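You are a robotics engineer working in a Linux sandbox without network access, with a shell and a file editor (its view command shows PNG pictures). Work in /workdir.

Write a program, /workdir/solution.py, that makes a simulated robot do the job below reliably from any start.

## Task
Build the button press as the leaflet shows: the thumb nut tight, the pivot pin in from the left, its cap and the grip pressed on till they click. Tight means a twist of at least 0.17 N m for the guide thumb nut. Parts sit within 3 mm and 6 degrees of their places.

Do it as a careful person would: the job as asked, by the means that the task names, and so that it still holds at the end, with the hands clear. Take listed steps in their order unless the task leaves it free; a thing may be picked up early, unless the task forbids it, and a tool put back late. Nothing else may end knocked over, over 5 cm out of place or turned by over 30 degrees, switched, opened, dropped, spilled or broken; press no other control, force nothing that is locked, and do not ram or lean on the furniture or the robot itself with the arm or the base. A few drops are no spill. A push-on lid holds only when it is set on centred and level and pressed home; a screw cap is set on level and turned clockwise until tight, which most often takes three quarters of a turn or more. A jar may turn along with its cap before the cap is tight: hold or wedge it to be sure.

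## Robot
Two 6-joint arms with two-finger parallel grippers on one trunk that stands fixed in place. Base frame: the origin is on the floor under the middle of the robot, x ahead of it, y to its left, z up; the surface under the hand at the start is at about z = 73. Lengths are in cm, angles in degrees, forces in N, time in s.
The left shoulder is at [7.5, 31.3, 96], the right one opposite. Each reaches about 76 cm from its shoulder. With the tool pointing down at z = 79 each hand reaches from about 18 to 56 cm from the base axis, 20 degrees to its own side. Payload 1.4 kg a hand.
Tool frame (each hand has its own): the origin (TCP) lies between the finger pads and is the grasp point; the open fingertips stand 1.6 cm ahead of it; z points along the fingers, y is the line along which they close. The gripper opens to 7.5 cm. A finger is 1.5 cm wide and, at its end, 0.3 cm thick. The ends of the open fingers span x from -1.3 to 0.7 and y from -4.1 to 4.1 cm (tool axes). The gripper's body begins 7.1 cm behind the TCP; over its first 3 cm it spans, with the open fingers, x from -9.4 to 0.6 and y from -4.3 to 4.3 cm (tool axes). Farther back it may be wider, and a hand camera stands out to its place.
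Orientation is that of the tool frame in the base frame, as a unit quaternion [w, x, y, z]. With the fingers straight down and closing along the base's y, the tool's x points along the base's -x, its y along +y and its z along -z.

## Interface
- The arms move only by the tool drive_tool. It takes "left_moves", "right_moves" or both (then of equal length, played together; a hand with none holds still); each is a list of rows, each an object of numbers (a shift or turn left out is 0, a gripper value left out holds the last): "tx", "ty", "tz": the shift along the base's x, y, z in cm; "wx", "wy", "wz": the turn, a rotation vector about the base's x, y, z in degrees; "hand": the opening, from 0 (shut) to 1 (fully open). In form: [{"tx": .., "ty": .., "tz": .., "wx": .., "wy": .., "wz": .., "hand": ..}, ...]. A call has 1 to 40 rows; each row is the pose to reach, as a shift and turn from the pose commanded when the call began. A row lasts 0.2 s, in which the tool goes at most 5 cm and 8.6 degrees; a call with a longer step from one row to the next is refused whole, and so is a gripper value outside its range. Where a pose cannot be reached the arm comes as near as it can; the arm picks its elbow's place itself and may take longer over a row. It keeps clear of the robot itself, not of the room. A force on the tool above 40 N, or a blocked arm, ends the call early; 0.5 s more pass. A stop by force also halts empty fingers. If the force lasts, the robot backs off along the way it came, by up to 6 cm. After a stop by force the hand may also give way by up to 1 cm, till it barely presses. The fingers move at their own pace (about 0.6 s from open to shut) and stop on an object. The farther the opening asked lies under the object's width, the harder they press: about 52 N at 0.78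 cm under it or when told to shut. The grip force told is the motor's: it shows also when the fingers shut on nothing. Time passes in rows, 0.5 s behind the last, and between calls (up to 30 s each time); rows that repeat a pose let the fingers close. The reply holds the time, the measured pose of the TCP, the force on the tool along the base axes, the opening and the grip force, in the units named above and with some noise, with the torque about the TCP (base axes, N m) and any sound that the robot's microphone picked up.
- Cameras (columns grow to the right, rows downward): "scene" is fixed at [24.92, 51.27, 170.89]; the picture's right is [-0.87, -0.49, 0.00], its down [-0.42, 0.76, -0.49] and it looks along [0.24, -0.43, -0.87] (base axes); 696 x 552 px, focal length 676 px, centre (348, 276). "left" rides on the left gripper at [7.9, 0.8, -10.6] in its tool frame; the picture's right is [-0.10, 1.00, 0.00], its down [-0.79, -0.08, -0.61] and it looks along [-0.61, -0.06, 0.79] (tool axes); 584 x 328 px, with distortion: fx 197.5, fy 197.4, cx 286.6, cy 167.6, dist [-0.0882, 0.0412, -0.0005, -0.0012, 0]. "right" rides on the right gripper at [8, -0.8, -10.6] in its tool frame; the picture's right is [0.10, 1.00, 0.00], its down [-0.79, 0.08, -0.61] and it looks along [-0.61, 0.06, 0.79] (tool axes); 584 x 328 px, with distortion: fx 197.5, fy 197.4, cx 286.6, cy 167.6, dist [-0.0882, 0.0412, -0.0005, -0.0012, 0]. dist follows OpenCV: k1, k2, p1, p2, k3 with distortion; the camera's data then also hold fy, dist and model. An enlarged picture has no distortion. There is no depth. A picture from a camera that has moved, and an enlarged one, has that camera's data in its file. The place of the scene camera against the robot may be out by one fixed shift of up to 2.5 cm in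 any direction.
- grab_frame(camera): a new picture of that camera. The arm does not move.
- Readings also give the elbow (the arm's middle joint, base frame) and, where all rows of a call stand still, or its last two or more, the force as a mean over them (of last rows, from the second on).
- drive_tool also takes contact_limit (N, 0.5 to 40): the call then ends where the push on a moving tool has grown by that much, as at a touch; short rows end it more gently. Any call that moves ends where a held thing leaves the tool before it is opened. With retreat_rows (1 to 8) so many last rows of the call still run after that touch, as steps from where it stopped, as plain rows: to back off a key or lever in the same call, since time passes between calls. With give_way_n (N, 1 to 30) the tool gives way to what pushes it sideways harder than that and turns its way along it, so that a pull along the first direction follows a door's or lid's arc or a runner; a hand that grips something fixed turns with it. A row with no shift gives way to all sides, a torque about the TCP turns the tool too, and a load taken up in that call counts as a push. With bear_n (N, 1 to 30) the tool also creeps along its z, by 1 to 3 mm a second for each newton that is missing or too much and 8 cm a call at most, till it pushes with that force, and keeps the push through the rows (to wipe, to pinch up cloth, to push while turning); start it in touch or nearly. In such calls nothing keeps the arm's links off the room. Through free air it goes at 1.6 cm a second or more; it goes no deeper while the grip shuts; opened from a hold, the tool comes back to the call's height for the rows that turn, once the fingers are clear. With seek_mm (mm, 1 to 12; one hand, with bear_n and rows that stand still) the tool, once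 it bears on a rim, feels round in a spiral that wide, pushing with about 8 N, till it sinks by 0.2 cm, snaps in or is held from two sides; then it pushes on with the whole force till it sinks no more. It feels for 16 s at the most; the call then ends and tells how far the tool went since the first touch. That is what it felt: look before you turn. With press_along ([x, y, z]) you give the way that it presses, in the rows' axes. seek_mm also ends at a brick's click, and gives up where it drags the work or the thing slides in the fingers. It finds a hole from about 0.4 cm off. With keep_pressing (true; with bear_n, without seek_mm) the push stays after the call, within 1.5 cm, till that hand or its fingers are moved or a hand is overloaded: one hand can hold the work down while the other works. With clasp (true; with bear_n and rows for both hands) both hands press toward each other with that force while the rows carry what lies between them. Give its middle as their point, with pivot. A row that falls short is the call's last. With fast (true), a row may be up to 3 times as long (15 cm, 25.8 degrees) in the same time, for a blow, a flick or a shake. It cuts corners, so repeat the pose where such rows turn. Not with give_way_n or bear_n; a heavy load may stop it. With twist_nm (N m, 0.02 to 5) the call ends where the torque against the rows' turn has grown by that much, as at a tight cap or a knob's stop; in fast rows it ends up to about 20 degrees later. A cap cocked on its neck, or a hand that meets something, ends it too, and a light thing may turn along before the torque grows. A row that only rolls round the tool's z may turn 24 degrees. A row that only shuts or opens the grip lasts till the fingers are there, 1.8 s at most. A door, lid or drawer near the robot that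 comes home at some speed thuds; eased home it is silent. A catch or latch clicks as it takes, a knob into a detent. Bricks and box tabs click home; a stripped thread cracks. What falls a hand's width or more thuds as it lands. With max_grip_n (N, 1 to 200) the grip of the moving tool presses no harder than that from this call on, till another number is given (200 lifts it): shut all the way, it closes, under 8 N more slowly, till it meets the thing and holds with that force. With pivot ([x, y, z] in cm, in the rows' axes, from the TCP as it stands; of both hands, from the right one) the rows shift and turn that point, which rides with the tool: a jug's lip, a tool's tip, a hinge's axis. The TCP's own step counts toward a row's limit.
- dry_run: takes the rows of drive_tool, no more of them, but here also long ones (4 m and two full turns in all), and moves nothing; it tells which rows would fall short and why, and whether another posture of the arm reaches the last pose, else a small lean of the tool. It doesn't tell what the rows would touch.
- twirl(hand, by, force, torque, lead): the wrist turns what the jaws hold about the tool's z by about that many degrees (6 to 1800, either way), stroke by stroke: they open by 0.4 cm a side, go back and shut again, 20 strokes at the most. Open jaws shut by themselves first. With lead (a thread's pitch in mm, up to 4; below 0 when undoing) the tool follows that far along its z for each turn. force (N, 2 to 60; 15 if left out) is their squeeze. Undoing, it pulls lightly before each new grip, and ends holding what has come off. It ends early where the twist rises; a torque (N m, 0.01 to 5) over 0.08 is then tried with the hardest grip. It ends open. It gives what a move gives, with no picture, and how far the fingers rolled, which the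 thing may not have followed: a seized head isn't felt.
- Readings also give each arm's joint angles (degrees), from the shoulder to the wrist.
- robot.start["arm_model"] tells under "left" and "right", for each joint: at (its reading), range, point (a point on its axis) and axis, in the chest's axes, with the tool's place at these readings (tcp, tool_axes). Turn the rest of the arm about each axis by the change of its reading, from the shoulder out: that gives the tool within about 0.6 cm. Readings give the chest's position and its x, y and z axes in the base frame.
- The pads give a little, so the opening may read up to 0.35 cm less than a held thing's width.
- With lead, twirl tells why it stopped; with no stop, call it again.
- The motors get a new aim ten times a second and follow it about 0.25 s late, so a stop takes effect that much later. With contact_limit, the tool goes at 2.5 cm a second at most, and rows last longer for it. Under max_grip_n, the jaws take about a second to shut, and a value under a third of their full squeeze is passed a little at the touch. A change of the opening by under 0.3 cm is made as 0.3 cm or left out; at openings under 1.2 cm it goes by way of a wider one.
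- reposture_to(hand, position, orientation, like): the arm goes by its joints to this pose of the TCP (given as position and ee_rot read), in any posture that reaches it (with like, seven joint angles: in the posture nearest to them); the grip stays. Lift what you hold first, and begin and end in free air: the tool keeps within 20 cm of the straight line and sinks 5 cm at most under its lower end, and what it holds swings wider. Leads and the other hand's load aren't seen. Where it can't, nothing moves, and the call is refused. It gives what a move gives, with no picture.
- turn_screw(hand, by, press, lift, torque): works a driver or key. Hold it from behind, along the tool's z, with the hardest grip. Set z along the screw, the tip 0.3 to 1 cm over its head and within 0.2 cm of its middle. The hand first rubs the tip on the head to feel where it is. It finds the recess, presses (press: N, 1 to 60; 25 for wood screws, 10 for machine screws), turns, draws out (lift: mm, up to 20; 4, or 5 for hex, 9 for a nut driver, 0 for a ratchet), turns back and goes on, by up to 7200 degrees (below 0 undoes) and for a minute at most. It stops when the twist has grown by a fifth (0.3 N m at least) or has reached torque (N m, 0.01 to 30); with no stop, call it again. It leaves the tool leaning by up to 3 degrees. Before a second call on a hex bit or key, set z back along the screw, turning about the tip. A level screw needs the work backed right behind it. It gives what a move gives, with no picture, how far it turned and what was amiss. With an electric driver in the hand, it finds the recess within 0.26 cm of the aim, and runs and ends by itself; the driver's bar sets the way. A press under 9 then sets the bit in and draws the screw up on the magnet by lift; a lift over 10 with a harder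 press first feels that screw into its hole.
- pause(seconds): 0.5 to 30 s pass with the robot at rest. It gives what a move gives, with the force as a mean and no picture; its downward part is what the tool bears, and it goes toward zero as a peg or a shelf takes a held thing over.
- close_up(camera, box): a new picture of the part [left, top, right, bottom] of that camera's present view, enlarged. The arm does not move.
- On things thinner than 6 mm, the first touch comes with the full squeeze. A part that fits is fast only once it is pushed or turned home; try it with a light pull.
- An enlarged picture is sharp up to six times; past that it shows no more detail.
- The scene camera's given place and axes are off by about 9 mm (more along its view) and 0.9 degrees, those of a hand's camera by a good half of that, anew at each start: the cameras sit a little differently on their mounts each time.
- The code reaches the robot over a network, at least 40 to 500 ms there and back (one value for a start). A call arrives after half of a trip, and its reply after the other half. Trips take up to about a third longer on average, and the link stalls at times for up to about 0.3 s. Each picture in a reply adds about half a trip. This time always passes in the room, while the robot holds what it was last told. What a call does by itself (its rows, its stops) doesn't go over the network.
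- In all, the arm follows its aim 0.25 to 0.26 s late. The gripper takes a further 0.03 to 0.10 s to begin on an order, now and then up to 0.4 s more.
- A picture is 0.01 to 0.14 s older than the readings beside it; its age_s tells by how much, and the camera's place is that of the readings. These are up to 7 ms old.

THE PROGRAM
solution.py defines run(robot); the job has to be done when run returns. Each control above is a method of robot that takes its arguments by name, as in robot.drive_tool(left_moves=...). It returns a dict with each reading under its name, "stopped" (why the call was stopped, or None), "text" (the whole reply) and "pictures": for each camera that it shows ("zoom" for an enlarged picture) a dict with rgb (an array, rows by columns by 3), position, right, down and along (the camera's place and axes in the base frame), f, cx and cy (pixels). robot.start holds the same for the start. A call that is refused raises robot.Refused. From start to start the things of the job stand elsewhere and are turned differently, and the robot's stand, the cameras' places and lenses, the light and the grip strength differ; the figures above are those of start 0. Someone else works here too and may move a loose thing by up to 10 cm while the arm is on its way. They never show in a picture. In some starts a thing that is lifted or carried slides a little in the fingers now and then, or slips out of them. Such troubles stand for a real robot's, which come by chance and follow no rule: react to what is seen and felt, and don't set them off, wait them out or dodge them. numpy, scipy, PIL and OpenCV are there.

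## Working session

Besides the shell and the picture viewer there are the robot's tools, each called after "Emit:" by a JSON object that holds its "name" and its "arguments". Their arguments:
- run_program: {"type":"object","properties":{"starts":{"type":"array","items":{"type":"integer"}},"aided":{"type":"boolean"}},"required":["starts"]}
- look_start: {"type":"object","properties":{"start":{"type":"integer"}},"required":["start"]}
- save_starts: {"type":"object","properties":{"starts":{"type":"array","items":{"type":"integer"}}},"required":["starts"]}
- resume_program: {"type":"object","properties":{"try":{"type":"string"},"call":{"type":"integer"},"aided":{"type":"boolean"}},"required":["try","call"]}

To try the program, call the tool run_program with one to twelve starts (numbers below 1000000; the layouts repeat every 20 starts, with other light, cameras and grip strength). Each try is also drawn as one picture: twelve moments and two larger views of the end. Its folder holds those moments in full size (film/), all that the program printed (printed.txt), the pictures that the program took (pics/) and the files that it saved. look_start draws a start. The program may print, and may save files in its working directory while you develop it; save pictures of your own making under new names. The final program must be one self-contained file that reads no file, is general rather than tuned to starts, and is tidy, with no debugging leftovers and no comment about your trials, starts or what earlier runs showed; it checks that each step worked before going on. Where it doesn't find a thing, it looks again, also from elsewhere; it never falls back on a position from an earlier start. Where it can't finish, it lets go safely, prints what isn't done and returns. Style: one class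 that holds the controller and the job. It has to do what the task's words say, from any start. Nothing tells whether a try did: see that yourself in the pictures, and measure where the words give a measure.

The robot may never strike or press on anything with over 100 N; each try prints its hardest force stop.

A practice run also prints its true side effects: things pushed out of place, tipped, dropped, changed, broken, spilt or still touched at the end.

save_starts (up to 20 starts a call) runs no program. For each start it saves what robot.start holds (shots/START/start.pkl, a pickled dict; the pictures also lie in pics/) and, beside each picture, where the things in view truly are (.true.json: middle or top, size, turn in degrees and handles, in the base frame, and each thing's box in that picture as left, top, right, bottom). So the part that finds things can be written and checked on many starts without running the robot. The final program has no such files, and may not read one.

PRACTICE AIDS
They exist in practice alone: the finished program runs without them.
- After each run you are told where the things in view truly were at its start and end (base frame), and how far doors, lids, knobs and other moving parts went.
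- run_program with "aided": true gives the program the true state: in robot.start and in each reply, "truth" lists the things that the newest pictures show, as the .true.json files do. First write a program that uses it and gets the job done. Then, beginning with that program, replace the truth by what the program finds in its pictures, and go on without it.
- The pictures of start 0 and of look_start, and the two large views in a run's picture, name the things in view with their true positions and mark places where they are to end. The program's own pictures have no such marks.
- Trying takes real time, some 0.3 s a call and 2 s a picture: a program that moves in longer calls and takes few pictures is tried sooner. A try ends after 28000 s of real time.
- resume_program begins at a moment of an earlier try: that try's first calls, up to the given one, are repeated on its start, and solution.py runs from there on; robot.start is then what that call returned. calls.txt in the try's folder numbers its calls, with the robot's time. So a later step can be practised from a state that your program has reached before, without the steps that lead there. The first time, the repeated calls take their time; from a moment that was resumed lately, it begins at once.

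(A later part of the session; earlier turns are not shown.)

```bash
cd /workdir; cat src/a_space.py src/b_vision.py
```

```text
"""Builds the button press of the leaflet with two arms. Lengths in cm, angles in degrees, forces in N."""
from collections import namedtuple
from itertools import product

import cv2
import numpy as np
from scipy.ndimage import grey_opening, minimum_filter1d
from scipy.spatial import ConvexHull
from scipy.spatial.transform import Rotation

# ---------------------------------------------------------------- poses

X, Y, Z = np.eye(3)


def unit(v):
    v = np.asarray(v, float)
    return v / np.maximum(np.linalg.norm(v, axis=-1, keepdims=True), 1e-12)


def turn(axis, degrees):
    """Rotation matrices about the axis of that number."""
    a = np.radians(np.asarray(degrees, float))
    i, j = (axis + 1) % 3, (axis + 2) % 3
    R = np.zeros(a.shape + (3, 3))
    R[..., axis, axis] = 1
    R[..., i, i] = R[..., j, j] = np.cos(a)
    R[..., j, i] = np.sin(a)
    R[..., i, j] = -np.sin(a)
    return R


def pose(R=np.eye(3), p=(0, 0, 0)):
    R, p = np.asarray(R, float), np.asarray(p, float)
    T = np.zeros(np.broadcast_shapes(R.shape[:-2], p.shape[:-1]) + (4, 4))
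    T[..., :3, :3], T[..., :3, 3], T[..., 3, 3] = R, p, 1
    return T


def shift(*p):
    return pose(p=p[0] if len(p) == 1 else p)


def inverse(T):
    R = np.swapaxes(T[..., :3, :3], -1, -2)
    return pose(R, -(R @ T[..., :3, 3:])[..., 0])


def apply(T, points):
    """Points carried by a pose; many poses give one set of points each."""
    points = np.asarray(points, float)
    return points @ np.swapaxes(T[..., :3, :3], -1, -2) + (T[..., :3, 3] if points.ndim == 1 else T[..., None, :3, 3])


def rotvec(R):
    return Rotation.from_matrix(R).as_rotvec(degrees=True)


def rotation(v):
    return Rotation.from_rotvec(v, degrees=True).as_matrix()


def nudge(T, d):
    """The pose moved by a shift and a turn in its own axes."""
    return T @ pose(rotation(d[..., 3:]), d[..., :3])


def between(A, B):
    """The nudge that takes A to B."""
    D = inverse(A) @ B
    return np.concatenate([D[..., :3, 3], rotvec(D[..., :3, :3])], -1)


def blend(A, B, count):
    """Poses on the straight way from A to B, without A."""
    return nudge(A, np.arange(1, count + 1)[:, None] / count * between(A, B))


def along(z, at=(0, 0, 0)):
    """A pose whose z axis is the given one."""
    z = unit(z)
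    x = unit(np.cross(Y if abs(z[1]) < .9 else -Z, z))
    return pose(np.array([x, np.cross(z, x), z]).T, at)


def heading(v):
    return np.degrees(np.arctan2(v[..., 1], v[..., 0]))


def angle(a, b):
    return np.degrees(np.arccos(np.clip((unit(a) * unit(b)).sum(-1), -1, 1)))


def nearest(points, others):
    """Each point's distance to the nearest of the others."""
    return np.linalg.norm(points[:, None] - np.array(others), axis=2).min(1)


def wrap(degrees):
    return (degrees + 180) % 360 - 180


# ---------------------------------------------------------------- the arms

SIDE = {'left': 1, 'right': -1}
OTHER = {'left': 'right', 'right': 'left'}
LOWEST = np.array([-147., -87, 3, -87, -87, -117])
HIGHEST = np.array([147., 117, 174, 87, 87, 117])
STIFFNESS = np.array([80., 80, 80, 10, 10, 10])
UPPER_ARM, FOREARM, ELBOW_BEND, WRIST_LINK = 26.4, 25.224, 13.761, 7.4
WRIST_TO_TOOL = np.array([4.4, 0, 16.63])
FINGERS_DOWN = np.diag([-1., 1, -1])
FULL_GAP = 7.5
SWEEP = np.array([1, 1, 1, .6, .5, .3])  # how far each joint swings the hand


def arm_base(hand):
    return np.array([6, 30 * SIDE[hand], 96.])


def chain(hand, q):
    """Tool pose, shoulder, elbow, end of the forearm and wrist for joint angles."""
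    a = np.radians(q)
    out = np.stack([np.cos(a[..., 0]), np.sin(a[..., 0]), 0 * a[..., 0]], -1)

    def link(pitch):
        return np.sin(pitch)[..., None] * out + np.cos(pitch)[..., None] * Z

    pitch = a[..., 1:4].sum(-1)
    shoulder = arm_base(hand) + 2 * out
    elbow = shoulder + UPPER_ARM * link(a[..., 1])
    cuff = elbow + FOREARM * link(a[..., 1] + a[..., 2] - np.radians(ELBOW_BEND))
    wrist = cuff + WRIST_LINK * link(pitch)
    R = turn(2, q[..., 0]) @ turn(1, np.degrees(pitch) - 180) @ turn(0, q[..., 4]) @ turn(2, q[..., 5]) @ FINGERS_DOWN
    return pose(R, wrist + R @ WRIST_TO_TOOL), shoulder, elbow, cuff, wrist


def forward(hand, q):
    return chain(hand, np.asarray(q, float))[0]


def joints_for(hand, T):
    """Joint angles for tool poses, and the degrees left to the nearest limit (below 0: out of reach)."""
    R = T[..., :3, :3]
    wrist = T[..., :3, 3] - R @ WRIST_TO_TOOL - arm_base(hand)
    swing = heading(wrist)
    M = turn(2, -swing) @ R @ FINGERS_DOWN
    pitch = np.arctan2(M[..., 0, 2], M[..., 2, 2])
    out = np.hypot(wrist[..., 0], wrist[..., 1]) - 2 + WRIST_LINK * np.sin(pitch)
    up = wrist[..., 2] + WRIST_LINK * np.cos(pitch)
    cos = (out ** 2 + up ** 2 - UPPER_ARM ** 2 - FOREARM ** 2) / (2 * UPPER_ARM * FOREARM)
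    bend = np.arccos(np.clip(cos, -1, 1))
    lift = np.degrees(np.arctan2(out, up) - np.arctan2(FOREARM * np.sin(bend), UPPER_ARM + FOREARM * np.cos(bend)))
    elbow = np.degrees(bend) + ELBOW_BEND
    q = np.stack([swing, lift, elbow, np.degrees(pitch) + 180 - lift - elbow,
                  -np.degrees(np.arcsin(np.clip(M[..., 1, 2], -1, 1))),
                  np.degrees(np.arctan2(M[..., 1, 0], M[..., 1, 1]))], -1)
    spare = np.minimum(q - LOWEST, HIGHEST - q).min(-1)
    return q, np.minimum(spare, np.where(cos > 1, -10 - 100 * (cos - 1), (np.degrees(bend) - 18) / 2))


def jacobian(hand, q, point):
    """Motion of a point of the tool (cm, then degrees) for one degree of each joint."""
    T, shoulder, elbow, cuff, wrist = chain(hand, q)
    R = turn(2, q[0])
    axes = np.array([Z, R[:, 1], R[:, 1], R[:, 1], R @ turn(1, q[1:4].sum() - 180)[:, 0], -T[:3, 2]])
    arms = apply(T, point) - np.array([arm_base(hand), shoulder, elbow, cuff, wrist, wrist])
    return np.r_[np.radians(np.cross(axes, arms)).T, axes.T]


def give(hand, q, point, force, torque=(0, 0, 0)):
    """Degrees by which the joints' aims must lead so that a point of the tool pushes with that force."""
    J = jacobian(hand, q, point)
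    return np.degrees((np.degrees(J[:3]).T @ force / 100 + J[3:].T @ torque) / STIFFNESS)


def tool_axes(yaw, tilt, roll=0):
    """Fingers down, tilted forward toward the heading yaw, and rolled about themselves."""
    return turn(2, yaw) @ turn(1, -np.asarray(tilt, float)) @ turn(2, roll) @ FINGERS_DOWN


FINGER = np.array([  # z, lowest x, thickness
    (1.6, -.6, .35), (1.1, -1.05, .42), (.5, -1.6, .52), (-.4, -2.45, .68), (-1.4, -3.4, .85),
    (-2.6, -4.65, 1.45), (-3.9, -6, 2.1), (-5.2, -7.35, 2.7), (-6.5, -8.7, 3.3)])
FINGER_EDGE = .65


def hand_balls(hand, gap):
    """Balls that cover a hand: middle in tool axes, radius, and the spare room that counts as ample."""
    rows = [(x, side * (gap / 2 + y), z, .05 + .06 * (1.6 - z), .1 + .15 * (1.6 - z))
            for z, low, thick in FINGER for x in np.linspace(low, FINGER_EDGE, 2 + int(-low / 1.6))
            for y in (0, thick) for side in (-1, 1)]
    rows += [(x, y, z, .5, 1.2) for x in np.linspace(-9.4, .6, 5) for y in np.linspace(-4.3, 4.3, 5) for z in (-7.1, -10.1)]
    rows += [(-4.4, 0, z, 4, 1.5) for z in (-12, -15, -18)]
    rows += [(x, .09 * x * SIDE[hand], -12.4, 1, 1) for x in np.linspace(0, 7, 6)]
    return np.array(rows + [(8.7, .8 * SIDE[hand], -11.7, 2.1, 1)])


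def arm_balls(hand, q):
    """Middles of the balls that cover the arm's links; each has the radius LINK_RADIUS."""
    _, shoulder, elbow, cuff, wrist = chain(hand, q)
    outward = turn(2, q[..., 0]) @ turn(1, q[..., 1:4].sum(-1) - 180)[..., :1]
    return np.stack([elbow + (cuff - elbow) * f for f in np.linspace(0, 1, 6)]
                    + [(shoulder + elbow) / 2, wrist, wrist + 4.5 * outward[..., 0]], -2)


LINK_RADIUS = 4.8

# ---------------------------------------------------------------- obstacles

Box = namedtuple('Box', 'pose half round')


def box_of(x, y, z, rounding=0.):
    low, high = np.array([x, y, z], float).T
    return Box(shift((low + high) / 2), (high - low) / 2, rounding)


def post(radius, z, x=0., y=0.):
    return box_of((x - radius, x + radius), (y - radius, y + radius), z, radius)


def bar(a, b, radius):
    return Box(along(b - a, (a + b) / 2), np.array([radius, radius, np.linalg.norm(b - a) / 2 + radius]), radius)


TRUNK = [box_of((-30, 16), (-44, 44), (50, 90.5)), post(6, (90, 170), -5), box_of((-20, 12), (-14, 14), (135, 170))]


def boxes_at(T, boxes):
    return [b._replace(pose=T @ b.pose) for b in boxes]


def distance(points, boxes, far=9.):
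    """Signed distance of points to the nearest box, up to far."""
    flat = points.reshape(-1, 3).astype(np.float32)
    best = np.full(len(flat), far, np.float32)
    columns = np.ascontiguousarray(flat.T)
    for b in boxes:
        middle, reach = b.pose[:3, 3], np.abs(b.pose[:3, :3]) @ b.half + far
        near = np.flatnonzero((np.abs(columns - np.float32(middle)[:, None]) < reach[:, None]).all(0))
        if len(near):
            local = np.float32(b.pose[:3, :3].T) @ (columns[:, near] - np.float32(middle)[:, None])
            x, y, z = np.abs(local) - np.float32(b.half - [b.round, b.round, 0])[:, None]
            side = np.hypot(np.maximum(x, 0), np.maximum(y, 0)) + np.minimum(np.maximum(x, y), 0) - np.float32(b.round)
            d = np.hypot(np.maximum(side, 0), np.maximum(z, 0)) + np.minimum(np.maximum(side, z), 0)
            best[near] = np.minimum(best[near], d)
    return best.reshape(points.shape[:-1])


# ---------------------------------------------------------------- shapes, as the cameras see them
# A shape holds points on its edges (with their direction), cones and points along tubes (whose outlines
# depend on the view) and convex solids (which hide what lies behind them).

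FACES = 14
NOTHING = dict(edges=np.zeros((0, 6)), cones=np.zeros((0, 9)), tubes=np.zeros((0, 7)), solids=np.zeros((0, FACES + 2, 4)))


def join(*shapes):
    return {k: np.concatenate([NOTHING[k]] + [s[k] for s in shapes if k in s]) for k in NOTHING}


def moved(T, shape):
    edges, cones, tubes, solids = join(shape).values()
    R = T[:3, :3].T
    normals = solids[..., :3] @ R
    return dict(edges=np.c_[apply(T, edges[:, :3]), edges[:, 3:] @ R],
                cones=np.c_[apply(T, cones[:, :3]), cones[:, 3:6] @ R, cones[:, 6:]],
                tubes=np.c_[apply(T, tubes[:, :3]), tubes[:, 3:6] @ R, tubes[:, 6:]],
                solids=np.concatenate([normals, solids[..., 3:] + (normals @ T[:3, 3])[..., None]], -1))


def wire(points, step=.25):
    points, edges = np.array(points, float), []
        n = max(1, round(np.linalg.norm(b - a) / step))
        edges.append(np.c_[a + (np.arange(n)[:, None] + .5) / n * (b - a), np.tile(unit(b - a), (n, 1))])
    return dict(edges=np.vstack(edges))


def ring(radius, at, axis=Z, step=.12):
    a = np.linspace(0, 2 * np.pi, max(16, round(2 * np.pi * radius / step)), endpoint=False)
    edges = np.c_[radius * np.cos(a), radius * np.sin(a), 0 * a, -np.sin(a), np.cos(a), 0 * a]
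    return moved(along(axis, at), dict(edges=edges))


def solid(planes):
    planes = np.array(planes, float)
    planes /= np.linalg.norm(planes[:, :3], axis=1)[:, None]
    return dict(solids=planes[np.arange(FACES + 2) % len(planes)][None])


def hull(points):
    return solid(np.unique(ConvexHull(points).equations.round(4), axis=0) * [1, 1, 1, -1])


def block(x, y, z):
    return solid([(-1, 0, 0, -x[0]), (1, 0, 0, x[1]), (0, -1, 0, -y[0]), (0, 1, 0, y[1]), (0, 0, -1, -z[0]), (0, 0, 1, z[1])])


def loop(x, y, z):
    return [(x[0], y[0], z), (x[1], y[0], z), (x[1], y[1], z), (x[0], y[1], z), (x[0], y[0], z)]


def brick(x, y, z, step=.25):
    low, high = loop(x, y, z[0]), loop(x, y, z[1])
    return join(block(x, y, z), wire(low, step), wire(high, step), *[wire(pair, step) for pair in zip(low[:4], high)])


def rod(a, b, radius):
    a, b = np.array(a, float), np.array(b, float)
    return dict(cones=np.r_[a, unit(b - a), radius, radius, np.linalg.norm(b - a)][None])


def lathe(profile, at=(0, 0, 0), axis=Z, smooth=False):
    """A turned shape from (radius, height) pairs; a smooth one has an edge only at its foot."""
    shapes = [ring(r, (0, 0, z)) for r, z in (profile[:1] if smooth else profile)]
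    inset = np.cos(np.pi / FACES)
    for (r0, z0), (r1, z1) in zip(profile, profile[1:]):
        if z1 > z0:
            slope = (r1 - r0) / (z1 - z0)
            sides = [(np.cos(a), np.sin(a), -slope * inset, (r0 - slope * z0) * inset)
                     for a in np.arange(FACES) * 2 * np.pi / FACES]
            shapes += [dict(cones=np.array([[0, 0, z0, 0, 0, 1, r0, r1, z1 - z0]])),
                       solid(sides + [(0, 0, -1, -z0), (0, 0, 1, z1)])]
    return moved(along(axis, at), join(*shapes))


def coil(radius, thickness, turns, heights):
    """Wire wound about the z axis, with its middle at these heights after so many turns."""
    t = np.arange(0, turns[-1], .025)
    points = np.c_[radius * turn(2, 360 * t)[..., 0][:, :2], np.interp(t, turns, heights)]
    tubes = np.c_[points, unit(np.gradient(points, axis=0)), 0 * t + thickness / 2]
    return join(dict(tubes=tubes, solids=lathe([(radius - .02, heights[0]), (radius - .02, heights[-1] - .06)])['solids']))


def shadow_of(boxes):
    """Boxes as a shape that only hides."""
    return join(*[moved(b.pose, block(*np.c_[-b.half, b.half])) for b in boxes])


def hidden(points, eye, solids, grow=-.015):
    """Which points have a solid between them and the eye."""
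    if not len(solids) or not len(points):
        return np.zeros(len(points), bool)
    normals, points = np.float32(solids[..., :3].reshape(-1, 3).T), np.float32(points)
    room = np.float32(solids[..., 3].ravel() + grow) - points @ normals
    rate = (np.float32(eye) - points) @ normals
    t = (room / np.where(np.abs(rate) < 1e-9, np.float32(1e-9), rate)).reshape(len(points), len(solids), -1)
    entering = rate.reshape(t.shape) <= -1e-9
    return (np.where(entering, t, 0).max(2) < np.where(entering, 1, t).min(2)).any(1)


def contour(shape, eye):
    """Edge points of a shape, with the outlines of its cones and tubes as the eye sees them."""
    middle, tangent, radius = np.split(shape['tubes'], [3, 6], 1)
    across = radius * unit(np.cross(tangent, eye - middle))
    edges = [shape['edges'], np.c_[middle + across, tangent], np.c_[middle - across, tangent]]
    for cone in shape['cones']:
        foot, axis, (r0, r1, height) = cone[:3], cone[3:6], cone[6:]
        rise = (eye - foot) @ axis
        side = eye - foot - axis * rise
        cos = (r0 + (r1 - r0) / height * rise) / max(np.linalg.norm(side), 1e-9)
        if abs(cos) < 1:
            f = np.linspace(0, 1, 2 * max(1, round(height / (.1 if height < 3 else .25))) + 1)[1::2, None]
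            side = unit(side)
            across = np.sqrt(1 - cos ** 2) * np.cross(axis, side)
            for out in (side * cos + across, side * cos - across):
                line = axis * height + out * (r1 - r0)
                edges.append(np.c_[foot + out * r0 + f * line, np.tile(unit(line), (len(f), 1))])
    return np.vstack(edges)


# ---------------------------------------------------------------- matching shapes to pictures
# A view is a dict: the picture, its gradients, the lens, the camera's pose and the cover that may hide things.

Match = namedtuple('Match', 'pose score count information')


def make_view(picture, camera):
    rgb = np.asarray(picture['rgb'])
    image = cv2.GaussianBlur(np.log(rgb.astype(np.float32) + 25), (0, 0), 1.)
    gx, gy = cv2.Sobel(image, -1, 1, 0, scale=1 / 8), cv2.Sobel(image, -1, 0, 1, scale=1 / 8)
    total = np.ones((1, 3), np.float32)
    tensor = cv2.merge([cv2.transform(product, total) for product in (gx * gx, gx * gy, gy * gy)])
    grain = np.sqrt(np.percentile(tensor[::3, ::3, 0] + tensor[::3, ::3, 2], 40))
    return dict(rgb=rgb, tensor=tensor, grain=max(.002, 1.5 * float(grain)), camera=camera, cover=NOTHING, maps={},
                f=picture['f'], centre=np.array([picture['cx'], picture['cy']]) - .5, size=np.array(rgb.shape[1::-1]))


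def project(view, points):
    seen = apply(inverse(view['camera']), points)
    return view['centre'] + view['f'] * seen[..., :2] / np.maximum(seen[..., 2:], .5)


def on_level(view, pixels, z):
    """Where the rays through pixels meet the height z."""
    pixels = np.asarray(pixels, float)
    rays = np.concatenate([(pixels - view['centre']) / view['f'], np.ones(pixels.shape[:-1] + (1,))], -1)
    rays, eye = rays @ view['camera'][:3, :3].T, view['camera'][:3, 3]
    return eye + rays * (z - eye[2]) / np.minimum(rays[..., 2:], -1e-3)


def in_view(view, points, border=3):
    uv = project(view, points)
    ahead = (points - view['camera'][:3, 3]) @ view['camera'][:3, 2] > 2
    return ahead & ((uv > border) & (uv < view['size'] - 1 - border)).all(-1)


def outline(shape, T, view, border=3):
    """The edge points of a shape at T that the view shows."""
    eye = apply(inverse(T), view['camera'][:3, 3])
    edges = contour(shape, eye)
    edges = edges[in_view(view, apply(T, edges[:, :3]), border)]
    edges = edges[np.abs((unit(eye - edges[:, :3]) * edges[:, 3:]).sum(1)) < .97]
    edges = edges[~hidden(edges[:, :3], eye, shape['solids'])]
    return edges[~hidden(apply(T, edges[:, :3]), view['camera'][:3, 3], view['cover']['solids'], .03)]


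def pixels_of(view, T, edges):
    """Pixels of edge points and the normals there."""
    uv = project(view, apply(T, edges[:, :3]))
    tangent = unit(project(view, apply(T, edges[:, :3] + .01 * edges[:, 3:])) - uv)
    return uv, np.c_[-tangent[:, 1], tangent[:, 0]]


def contrast(tensor, nx, ny):
    across = tensor[..., 0] * nx * nx + 2 * tensor[..., 1] * nx * ny + tensor[..., 2] * ny * ny
    return np.sqrt(np.maximum(3 * across - 2 * (tensor[..., 0] + tensor[..., 2]), 0))


def strength(view, value):
    value = np.maximum(value - .7 * view['grain'], 0)
    return value / (value + 2.5 * view['grain'])


def crossings(view, uv, normals, reach):
    """Offsets and strengths of the picture's edges along each normal."""
    steps = np.arange(-reach - 1, reach + 2.)
    grid = np.float32(uv[:, None] + normals[:, None] * steps[:, None])
    tangent = np.float32(normals[:, None, ::-1] * [1, -1])
    tensor = sum(cv2.remap(view['tensor'], grid + k * tangent, None, cv2.INTER_LINEAR) for k in (-2, 0, 2)) / 3
    value = contrast(tensor, normals[:, :1], normals[:, 1:])
    before, here, after = value[:, :-2], value[:, 1:-1], value[:, 2:]
    peak = (here >= before) & (here > after)
    fine = .5 * (before - after) / np.minimum(before - 2 * here + after, -1e-9)
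    return steps[1:-1] + np.where(peak, fine, 0), np.where(peak, strength(view, here), 0)


def fit(shape, T, view, trust, widths=(4, 2, 1)):
    """Draws a shape's edges onto those of the view; trust is the information of the pose T, in its own axes."""
    prior = T
    for width in widths:
        edges = outline(shape, T, view)
        if not len(edges):
            return Match(T, 0., 0, np.zeros((6, 6)))
        points, (uv, normals) = edges[:, :3], pixels_of(view, T, edges)
        offsets, strengths = crossings(view, uv, normals, int(2.5 * width + 2))
        for _ in range(4):
            M = inverse(view['camera']) @ T
            seen = apply(M, points)
            errors = offsets - ((project(view, apply(T, points)) - uv) * normals).sum(1)[:, None]
            likeness = strengths * np.exp(-.5 * (errors / width) ** 2)
            best = np.arange(len(points)), likeness.argmax(1)
            J = (np.c_[normals, -(normals * seen[:, :2]).sum(1) / seen[:, 2]] * view['f'] / seen[:, 2:]) @ M[:3, :3]
            J = np.c_[J, np.radians(np.cross(points, J))]
            weight = .3 * likeness[best] / width ** 2
            information = J.T @ (J * weight[:, None])
            T = nudge(T, np.linalg.solve(information + trust, J.T @ (weight * errors[best]) - trust @ between(prior, T)))
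    return Match(T, float(likeness[best].mean()), len(points), information)


def trust_of(*spread):
    return np.diag(1 / np.array(spread, float) ** 2)


def edge_maps(view, cell):
    """Edge strength in eight directions, pooled over cells of that many pixels."""
    if cell not in view['maps']:
        maps = [strength(view, contrast(view['tensor'], np.float32(np.cos(a)), np.float32(np.sin(a))))
                for a in np.arange(8) * np.pi / 8]
        view['maps'][cell] = [cv2.dilate(m, np.ones((cell + 1, cell + 1), np.uint8))[::cell, ::cell] for m in maps]
    return view['maps'][cell]


def sweep(shape, T, view, reach, cell):
    """Scores of the shape's outline when it is slid over the picture by up to reach pixels."""
    edges = outline(shape, T, view, -(reach // 2))
    edges, n = edges[::len(edges) // 200 + 1], reach // cell
    total = np.zeros((2 * n + 1, 2 * n + 1), np.float32)
    if len(edges) < 10:
        return total
    uv, normals = pixels_of(view, T, edges)
    maps = edge_maps(view, cell)
    rows, columns = maps[0].shape
    for (x, y), k in zip(np.round(uv / cell).astype(int), np.round(heading(normals) / 22.5).astype(int) % 8):
        x0, x1, y0, y1 = max(x - n, 0), min(x + n + 1, columns), max(y - n, 0), min(y + n + 1, rows)
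        if x1 > x0 and y1 > y0:
            total[y0 - y + n:y1 - y + n, x0 - x + n:x1 - x + n] += maps[k][y0:y1, x0:x1]
    return total / len(edges)


def search(shape, poses, view, reach, trust, middle, level=False, cell=2, tries=4):
    """The best fit from several poses, each slid by up to reach cm across the view (with level: over the table)."""
    seeds = []
    for T in poses:
        centre = apply(T, middle)
        depth = max(apply(inverse(view['camera']), centre)[2], 3.)
        scores = sweep(shape, T, view, int(min(reach * view['f'] / depth, 300)) + cell, cell)
        peaks = np.argwhere((scores == cv2.dilate(scores, np.ones((5, 5)))) & (scores > .75 * scores.max()))
        for y, x in peaks[np.argsort(-scores[tuple(peaks.T)])[:tries]]:
            slide = (np.array([x, y]) - len(scores) // 2) * cell
            step = (on_level(view, project(view, centre) + slide, centre[2]) - centre if level
                    else view['camera'][:3, :2] @ slide * depth / view['f'])
            seeds.append((scores[y, x], shift(step) @ T))
    seeds.sort(key=lambda seed: -seed[0])
    fits = [fit(shape, T, view, trust, (1.5 * cell, 2, 1)) for _, T in seeds[:tries]]
    return max(fits, key=lambda match: match.score, default=Match(poses[0], 0., 0, np.zeros((6, 6))))


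def tints(rgb, white):
    """Which pixels are green, yellow, red, black or grey, if white is the table's colour."""
    r, g, b = np.moveaxis((np.float32(rgb) + 4) / (white + 4), -1, 0)
    masks = dict(green=(g > 1.22 * r) & (g > 1.04 * b), yellow=(r > 1.25 * b) & (g > 1.12 * b) & (r > .95 * g),
                 red=(r > 1.3 * g) & (g < 1.15 * b))
    plain = ~(masks['green'] | masks['yellow'] | masks['red'])
    return dict(masks, black=~masks['green'] & (r + g + b < 2.1), grey=plain)


def tint_share(view, points, tint):
    """The share of the points at which the view shows that tint."""
    points = points[in_view(view, points)]
    points = points[~hidden(points, view['camera'][:3, 3], view['cover']['solids'])]
    columns, rows = project(view, points).round().astype(int).T
    return tints(view['rgb'][rows, columns], view['white'])[tint].sum() / max(len(points), 1)


def clutter(view, pixels):
    """Strength of the edges that run in more than one direction within that many pixels."""
    xx, xy, yy = np.moveaxis(view['tensor'], -1, 0)
    weight = strength(view, np.sqrt(xx + yy) / 1.5) ** 2 / (xx + yy + 1e-12)
    xx, xy, yy = (cv2.GaussianBlur(product * weight, (0, 0), pixels) for product in (xx, xy, yy))
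    return (xx + yy) / 2 - np.hypot((xx - yy) / 2, xy)
```

```bash
cd /workdir; cat src/c_things.py
```

```text
# ---------------------------------------------------------------- the press and its parts
# Frame axes: origin on the table under the ram, x to the right and y to the back of the press.

TABLE, TABLE_FRONT = 73., 30.
WORK_AREA = np.array([(x, y, TABLE) for x in range(32, 75, 2) for y in range(-60, 43, 2)])
WOOD = (-9, 12.5), (-6, 14.5), (.38, 3.5)
PLATE = (-4.5, 10), (-3.5, 13), (3.5, 5.7)
ARM = (-1.95, 1.95), (-2.1, 7.37), (14.5, 17.5)
CHEEK = (.89, 1.95), (3.62, 7.37), (17.5, 24.2)
STOP = (-.89, .89), (4.35, 7.37), (17.5, 21.73)
COLUMN = (-1.95, 1.95), (7.25, 12.5), (5.7, 17.5)
PIVOT = np.array([0, 5.5, 22.87])
STUD = np.array([6.64, 0, 7.85])
DOWEL = np.array([8.83, 0, 6.68])
FRAME_MIDDLE = np.array([1.75, 4.25, 0])


def frame_shape():
    (_, side), (nose, _), (under, top) = ARM
    (slot, _), (front, back), (_, crown) = CHEEK
    deck, (near, far) = PLATE[2][1], COLUMN[1]
    shapes = [brick(*PLATE), block(*np.array(WOOD) + [.06, -.06]), block(*ARM), block(*STOP),
              wire([(-side, front, top), (-side, nose, top), (side, nose, top), (side, front, top)]),
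              wire([(-side, near - .5, under), (-side, nose, under), (side, nose, under), (side, near - .5, under)]),
              wire(loop(*STOP[:2], STOP[2][1])), ring(1.04, (0, 0, top)), ring(.64, (0, 0, deck)),
              hull([(x, y, z) for x in (.1 - side, side - .1) for y, z in
                    [(near + .1, deck), (far - .1, deck), (far - .5, 13.5), (9.8, top - .7), (near + .1, top)]])]
    shapes += [lathe([(r, deck), (r, at[2])], (at[0], 0, 0)) for r, at in ((.27, STUD), (.3, DOWEL))]
    for s in (-1, 1):
        x = sorted((s * slot, s * side))
        shapes += [block(x, *CHEEK[1:]), wire(loop(x, CHEEK[1], crown)),
                   wire([(s * side, nose, under), (s * side, nose, top)]),
                   wire([(x[0], front, crown), (x[0], front, top), (x[1], front, top), (x[1], front, crown)]),
                   wire([(s * side, back, top), (s * side, back, crown)]),
                   wire([(s * slot, back, STOP[2][1]), (s * slot, back, crown)]),
                   ring(.44, PIVOT + s * side * X, X), ring(.44, PIVOT + s * slot * X, X),
                   rod((s * (side - .5), near + .5, deck + .5), (s * (side - .5), near + .5, 12), .5)]
    x, y, z = np.array(WOOD) + [.3, -.3]
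    for level in z:
        corners = loop(x, y, level)
        shapes += [rod(a, b, .3) for a, b in zip(corners, corners[1:])]
    return join(*shapes)


FRAME_SHAPE = frame_shape()
FRAME_BOXES = [box_of(*WOOD), box_of(*PLATE), box_of(*ARM), box_of(*COLUMN), box_of(ARM[0], *CHEEK[1:]),
               post(.3, (5.7, STUD[2]), STUD[0]), post(.3, (5.7, DOWEL[2]), DOWEL[0])]

# A part's origin is its leading end: it goes to its seat along its own -z, the last depth cm inside something.
# width is what the fingers close on, and the fingertips stay above hold (in the part's z).
Part = namedtuple('Part', 'shape boxes height width hold seat depth spins')


def turned_part(profile, rings, posts, width, hold, seat, depth, smooth=False):
    shape = join(lathe(profile, smooth=smooth), *[ring(r, (0, 0, z)) for r, z in rings])
    return Part(shape, [post(r, z) for r, *z in posts], profile[-1][1], width, (0, 0, hold), seat, depth, None)


PARTS = {
    'die': turned_part([(.6, 0), (.6, 1.1), (1.2, 1.1), (1.2, 2.47), (1.05, 2.7)], [(.85, 2.71)],
                       [(.6, 0, 1.1), (1.2, 1.1, 2.7)], 2.4, 1.35, shift(0, 0, 4.6), 1.1),
    'guide': Part(join(brick((-3.8, 3.1), (-2.2, 2.2), (0, .54), .15), brick((-3.8, -3.09), (-2.2, 2.2), (.54, 2.16), .15),
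                       ring(.38, (0, 0, .54)), ring(.38, (2.2, 0, .54))),
                  [box_of((-3.8, 3.1), (-2.2, 2.2), (0, .54)), box_of((-3.8, -3.09), (-2.2, 2.2), (0, 2.16))],
                  2.16, 4.4, (-3.35, 0, .3), shift(STUD[0], 0, 5.7), 2.15, (0, 180)),
    'nut': turned_part([(.64, 0), (.64, .75), (1.265, .75), (1.265, 1.8), (1.17, 1.9)], [(.43, 1.91), (.33, -.01)],
                       [(.64, 0, .75), (1.265, .75, 1.9)], 2.53, .65, shift(STUD[0], 0, 6.24), 1.61),
    'bush': turned_part([(.9, 0), (.99, .1), (.99, 2.88), (1.4, 2.88), (1.4, 3.51), (1.325, 3.6)], [(.85, 3.61), (.75, -.01)],
                        [(1, 0, 2.88), (1.4, 2.88, 3.6)], 2.8, 2.2, shift(0, 0, 14.62), 2.88),
    'spring': turned_part([(1.09, .1), (1.09, 2.4)], [(.84, 2.41)], [(1.1, 0, 2.4)], 2.2, .6, shift(0, 0, 18.22), 0.),
    'ram': turned_part([(.54, 0), (.695, .2), (.695, 9), (1.3, 9), (1.3, 9.88), (1.2, 10)], [],
                       [(.7, 0, 9), (1.3, 9, 10)], 2.6, 8.5, shift(0, 0, 11.62), 9.),
    'lever': Part(join(brick((-.8, .8), (-7.76, 1.8), (0, 2), .2), ring(.46, (.8, 0, 1), X), ring(.46, (-.8, 0, 1), X),
                       lathe([(.49, 7.76), (.49, 16.83), (.36, 17)], (0, 0, 1), -Y)),
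                  [box_of((-.8, .8), (-7.76, 1.8), (0, 2)), box_of((-.5, .5), (-17, -7.76), (.5, 1.5))],
                  2., 1.6, (0, -5.2, .45), shift(0, PIVOT[1], 21.8), 2.4, (90, -90)),
    'pin': turned_part([(.32, 0), (.4, .1), (.4, 5), (1.01, 5), (1.01, 6.29), (.9, 6.4)], [],
                       [(.4, 0, 5), (1.01, 5, 6.4)], 2.02, 5.15, along(-X, PIVOT + 3.05 * X), 5.),
    'cap': turned_part([(1.01, 0), (1.01, 1), (1, 1.45), (.8, 1.7)], [(.85, 1.71), (.42, -.01)], [(1.01, 0, 1.7)],
                       2.02, .3, along(X, PIVOT + 1.95 * X), 1.1, True),
    'grip': turned_part([(1.09, 0), (1.09, 4.03), (1.5, 4.86), (1.65, 5.54), (1.39, 6.61), (.58, 7.2)], [(.52, -.01)],
                        [(1.09, 0, 4.2), (1.6, 4.2, 7.2)], 2.18, 1.9, along(-Y, PIVOT - 13 * Y), 4., True)}

KNOB = PARTS['grip']._replace(width=3.3, hold=(0, 0, 4.4))  # the grip, held by its ball
PINCH = np.array([0, 0, .8])
MOST_LEAD = 9.6  # degrees; with a joint's aim farther ahead, the arm counts as blocked
FINGERTIP = np.array([0, 0, 1.6])
FIRM_TWIST = .3  # N m

# A stance is the x and y of the frame's middle and its heading; at home both hands reach every seat.
HOME, HOME_SPREAD = np.array([47., -9, -85]), np.array([3.5, 6, 8])
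STANCE_CM = np.array([1, 1, .2])
BASE_RIM = wire(loop(*WOOD[:2], 2), 2.5)['edges'][:, :3]
FEET = np.array(loop((-7.5, 11), (-4.5, 13), 0)[:4])
FRAME_WEIGHT, FRICTION, PAYLOAD = 25., .9, 14.
FOOT_LOADS = np.array([(FRAME_WEIGHT, *loads) for loads in product((0, 1.5, 3, 5.5, 8), repeat=4)
                       if 0 <= FRAME_WEIGHT - sum(loads) <= PAYLOAD])
GRASP_BEARS = np.array([1.6, .45, 1.6])  # N m about the tool's axes
HAUL_GRASPS = np.array([pose(tool_axes(spin, tilt), at) for tilt in range(-20, 81, 10)
                        for at, spins in (((0, 5.5, 21), (0, 90, 180, -90)), ((0, .2, 15.8), (90, -90))) for spin in spins])
BASE_HOLDS = np.array([pose(tool_axes(spin, tilt, roll), (x, y, WOOD[2][1])) @ shift(-FINGERTIP) for spin in range(0, 181, 30)
                       for x, y in ((-7, -4.5), (-2, -4.8), (6, -4.8), (11, -4.8)) for tilt in (0, 15, 30) for roll in (-45, 0, 45)])

TILT = dict(die=-30, guide=-25, nut=0, pin=20, cap=20, grip=-45)  # liked between the tool's z and the part's -z
LIFT = dict(die=2., pin=3.3)  # out of the die block
RELEASE = dict(bush=.9, nut=1.6)  # height over the seat at which the fingers open
SQUEEZE = dict(spring=10)
ENTRY = dict(die=(.2, 10), guide=(.1, -6), nut=(.1, -8), bush=(.3, 10), ram=(.05, 3), lever=(.25, 10), pin=(.12, 10),
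             cap=(.12, -10), grip=(.15, -8))  # cm short of the middle and degrees of lean with which a part first touches
ENTERED = dict(nut=.3, cap=.3)
REST_TURNS = dict(guide=range(0, 360, 45), lever=range(-60, 61, 30), grip=range(-60, 61, 30))
DETOUR = 2.  # cost of setting a part down on the way

BLOCK_SIZE = (-8.5, 8.5), (-3, 3), (0, 3.2)
BLOCK_HOLES = np.array([(x, 0, 4.5) for x in (0, -5.5, 5.5)])
PARTS['block'] = Part(brick(*BLOCK_SIZE), [box_of(*BLOCK_SIZE)], 3.2, 6., (0, 0, 0), None, 0., (0,))
STEPS = 'die', 'guide', 'nut', 'bush', 'spring', 'ram', 'lever', 'pin', 'cap', 'grip'
LIKELY, SURE = .42, .62  # scores of a match
TALLEST = 10.  # of the loose things
BUSY = .006  # clutter that bare table does not reach
IN_BLOCK = dict(die=2.08, pin=.8)  # height at which they stand in the die block
TINT = dict(block='yellow', bush='yellow', nut='yellow', lever='red', cap='black', grip='black')  # all others are grey


def frame_at(stances, level):
    at = np.concatenate([stances[..., :2], 0 * stances[..., 2:] + level], -1)
    return pose(turn(2, stances[..., 2]), at) @ shift(-FRAME_MIDDLE)


def stance_of(T):
    return np.r_[apply(T, FRAME_MIDDLE)[:2], heading(T[:3, 0])]


def stance_gap(start, end):
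    gap = end - start
    return np.concatenate([gap[..., :2], wrap(gap[..., 2:])], -1)


def finger_shape(gap):
    """The fingers and their rail as solids, in tool axes."""
    tip, knee, root = FINGER[[0, 4, -1]]
    return join(*[hull([(x, side * (gap / 2 + y), z) for z, low, thick in ends for x in (low, FINGER_EDGE) for y in (0, thick)])
                  for side in (-1, 1) for ends in ((tip, knee), (knee, root))], block((-9.4, .6), (-4.3, 4.3), (-10, -7)))


def finger_edges(gap):
    """The fingers' outline as their own camera sees it."""
    lines = [([(.65, .308, 1.4), (.65, .761, -1.114), (.65, 2.082, -4.25)], .15), ([(.65, .06, 1.6), (.65, .26, 1.6)], .03),
             ([(-.548, 0, 1.4), (-1.829, .011, 0), (-4.49, .192, -3)], .15)]
    return join(*[wire((np.array(line) + gap / 2 * Y) * [1, side, 1], step) for side in (-1, 1) for line, step in lines])


def grasp_poses(part, tilts, spins):
    """Tool poses in a part's axes: tilted from its -z toward the heading spin."""
    lean = np.sin(np.radians(tilts))
    R = tool_axes(spins, tilts)
    far_end = min(part.height - part.hold[2] - .25, 1.7)
    rise = np.where(np.abs(tilts) <= 90, .62 * np.abs(lean), far_end + (.62 - far_end) * np.abs(lean))
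    tip = np.array(part.hold) + rise[..., None] * Z + .7 * lean[..., None] * turn(2, spins)[..., 0]
    return pose(R, tip - 1.6 * R[..., 2])


TILTS = np.r_[-180:-100:10., -100:100:5., 100:180:10.]


def grasp_table(part):
    """A part's grasps by kind; grasps of one kind differ only by a turn that leaves the part the same."""
    spins = part.spins
    grasps = grasp_poses(part, *np.meshgrid(TILTS, np.arange(-180, 180, 10.) if spins is None else spins, indexing='ij'))
    return grasps if spins is None else grasps.reshape(-1, 1, 4, 4)


GRASPS = {name: grasp_table(part) for name, part in PARTS.items()}


def corners_of(boxes):
    signs = np.array([(x, y, z) for x in (-1, 1) for y in (-1, 0, 1) for z in (-1, 1)])
    return np.vstack([apply(box.pose, signs * box.half) for box in boxes])


def middle_of(name):
    corners = corners_of(PARTS[name].boxes)
    return (corners.min(0) + corners.max(0)) / 2


def size_of(name):
    return np.ptp(corners_of(PARTS[name].boxes), axis=0).max()


def core_of(name):
    """Points inside a part; of the lever, inside its painted bar."""
    steps = np.array(np.meshgrid(*[np.linspace(-.6, .6, 4)] * 3)).reshape(3, -1).T
    return np.vstack([apply(box.pose, steps * box.half) for box in PARTS[name].boxes[:1 if name == 'lever' else 2]])


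def rests_of(name):
    """The poses in which a part rests with its middle over the origin; it is laid out in the first."""
    part, rests = PARTS[name], []
    weight = np.average([box.pose[:3, 3] for box in part.boxes], 0, [box.half.prod() for box in part.boxes])
    for axis in (0,) if part.spins is None else (0, 1):
        R = turn(axis, np.arange(360))
        height = ((weight - contour(part.shape, 999 * np.eye(3)[axis])[:, :3]) @ R[:, 2].T).max(0)
        steady = (height == minimum_filter1d(height, 21, mode='wrap')) & (height < 6.5)
        rests += [shift((R[a] @ (weight - middle_of(name))) * [1, 1, 0] + height[a] * Z) @ pose(R[a]) @ shift(-weight)
                  for a in np.flatnonzero(steady) if (a <= 180 or part.spins) and (a or not axis)]
    return rests[1:] + rests[:1] if name == 'grip' else rests


RESTS = {name: rests_of(name) for name in PARTS}


def resting(name, R):
    """The part's pose when it is laid out with its middle over the origin, turned about the upright by R."""
    return pose(R) @ RESTS[name][0]


def on_table(points, margin=0):
    """Which points lie where the work may be."""
    return (np.abs(points[:, :2] - [53, -12]) < np.add([29, 54], margin)).all(1)


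def scale_of(view):
    """About how many pixels a cm of the table takes in a view."""
    return view['f'] * max(-view['camera'][2, 2], .5) / (view['camera'][2, 3] - TABLE)


def is_round(name, T):
    """Whether a part at T looks the same from all sides."""
    return PARTS[name].spins is None and abs(T[2, 2]) > .9


def swung(T, middle, degrees):
    """The pose turned about the upright through a point of it."""
    centre = apply(T, middle)
    return shift(centre) @ pose(turn(2, degrees)) @ shift(-centre) @ T


def levelled(T, seen):
    """The pose T, slid over the table and turned about the upright to where it was seen."""
    R = turn(2, rotvec(seen[:3, :3] @ T[:3, :3].T)[2]) @ T[:3, :3]
    return pose(R, [*seen[:2, 3], T[2, 3]])


def level_trust(T, cm, degrees):
    """Trust in the pose of a thing that rests on something level."""
    R = np.kron(np.eye(2), T[:3, :3])
    return R.T @ trust_of(cm, cm, .12, .3, .3, degrees) @ R


class Trouble(Exception):
    """A step did not work."""


class Lost(Trouble):
    """A thing is not where it was."""
```

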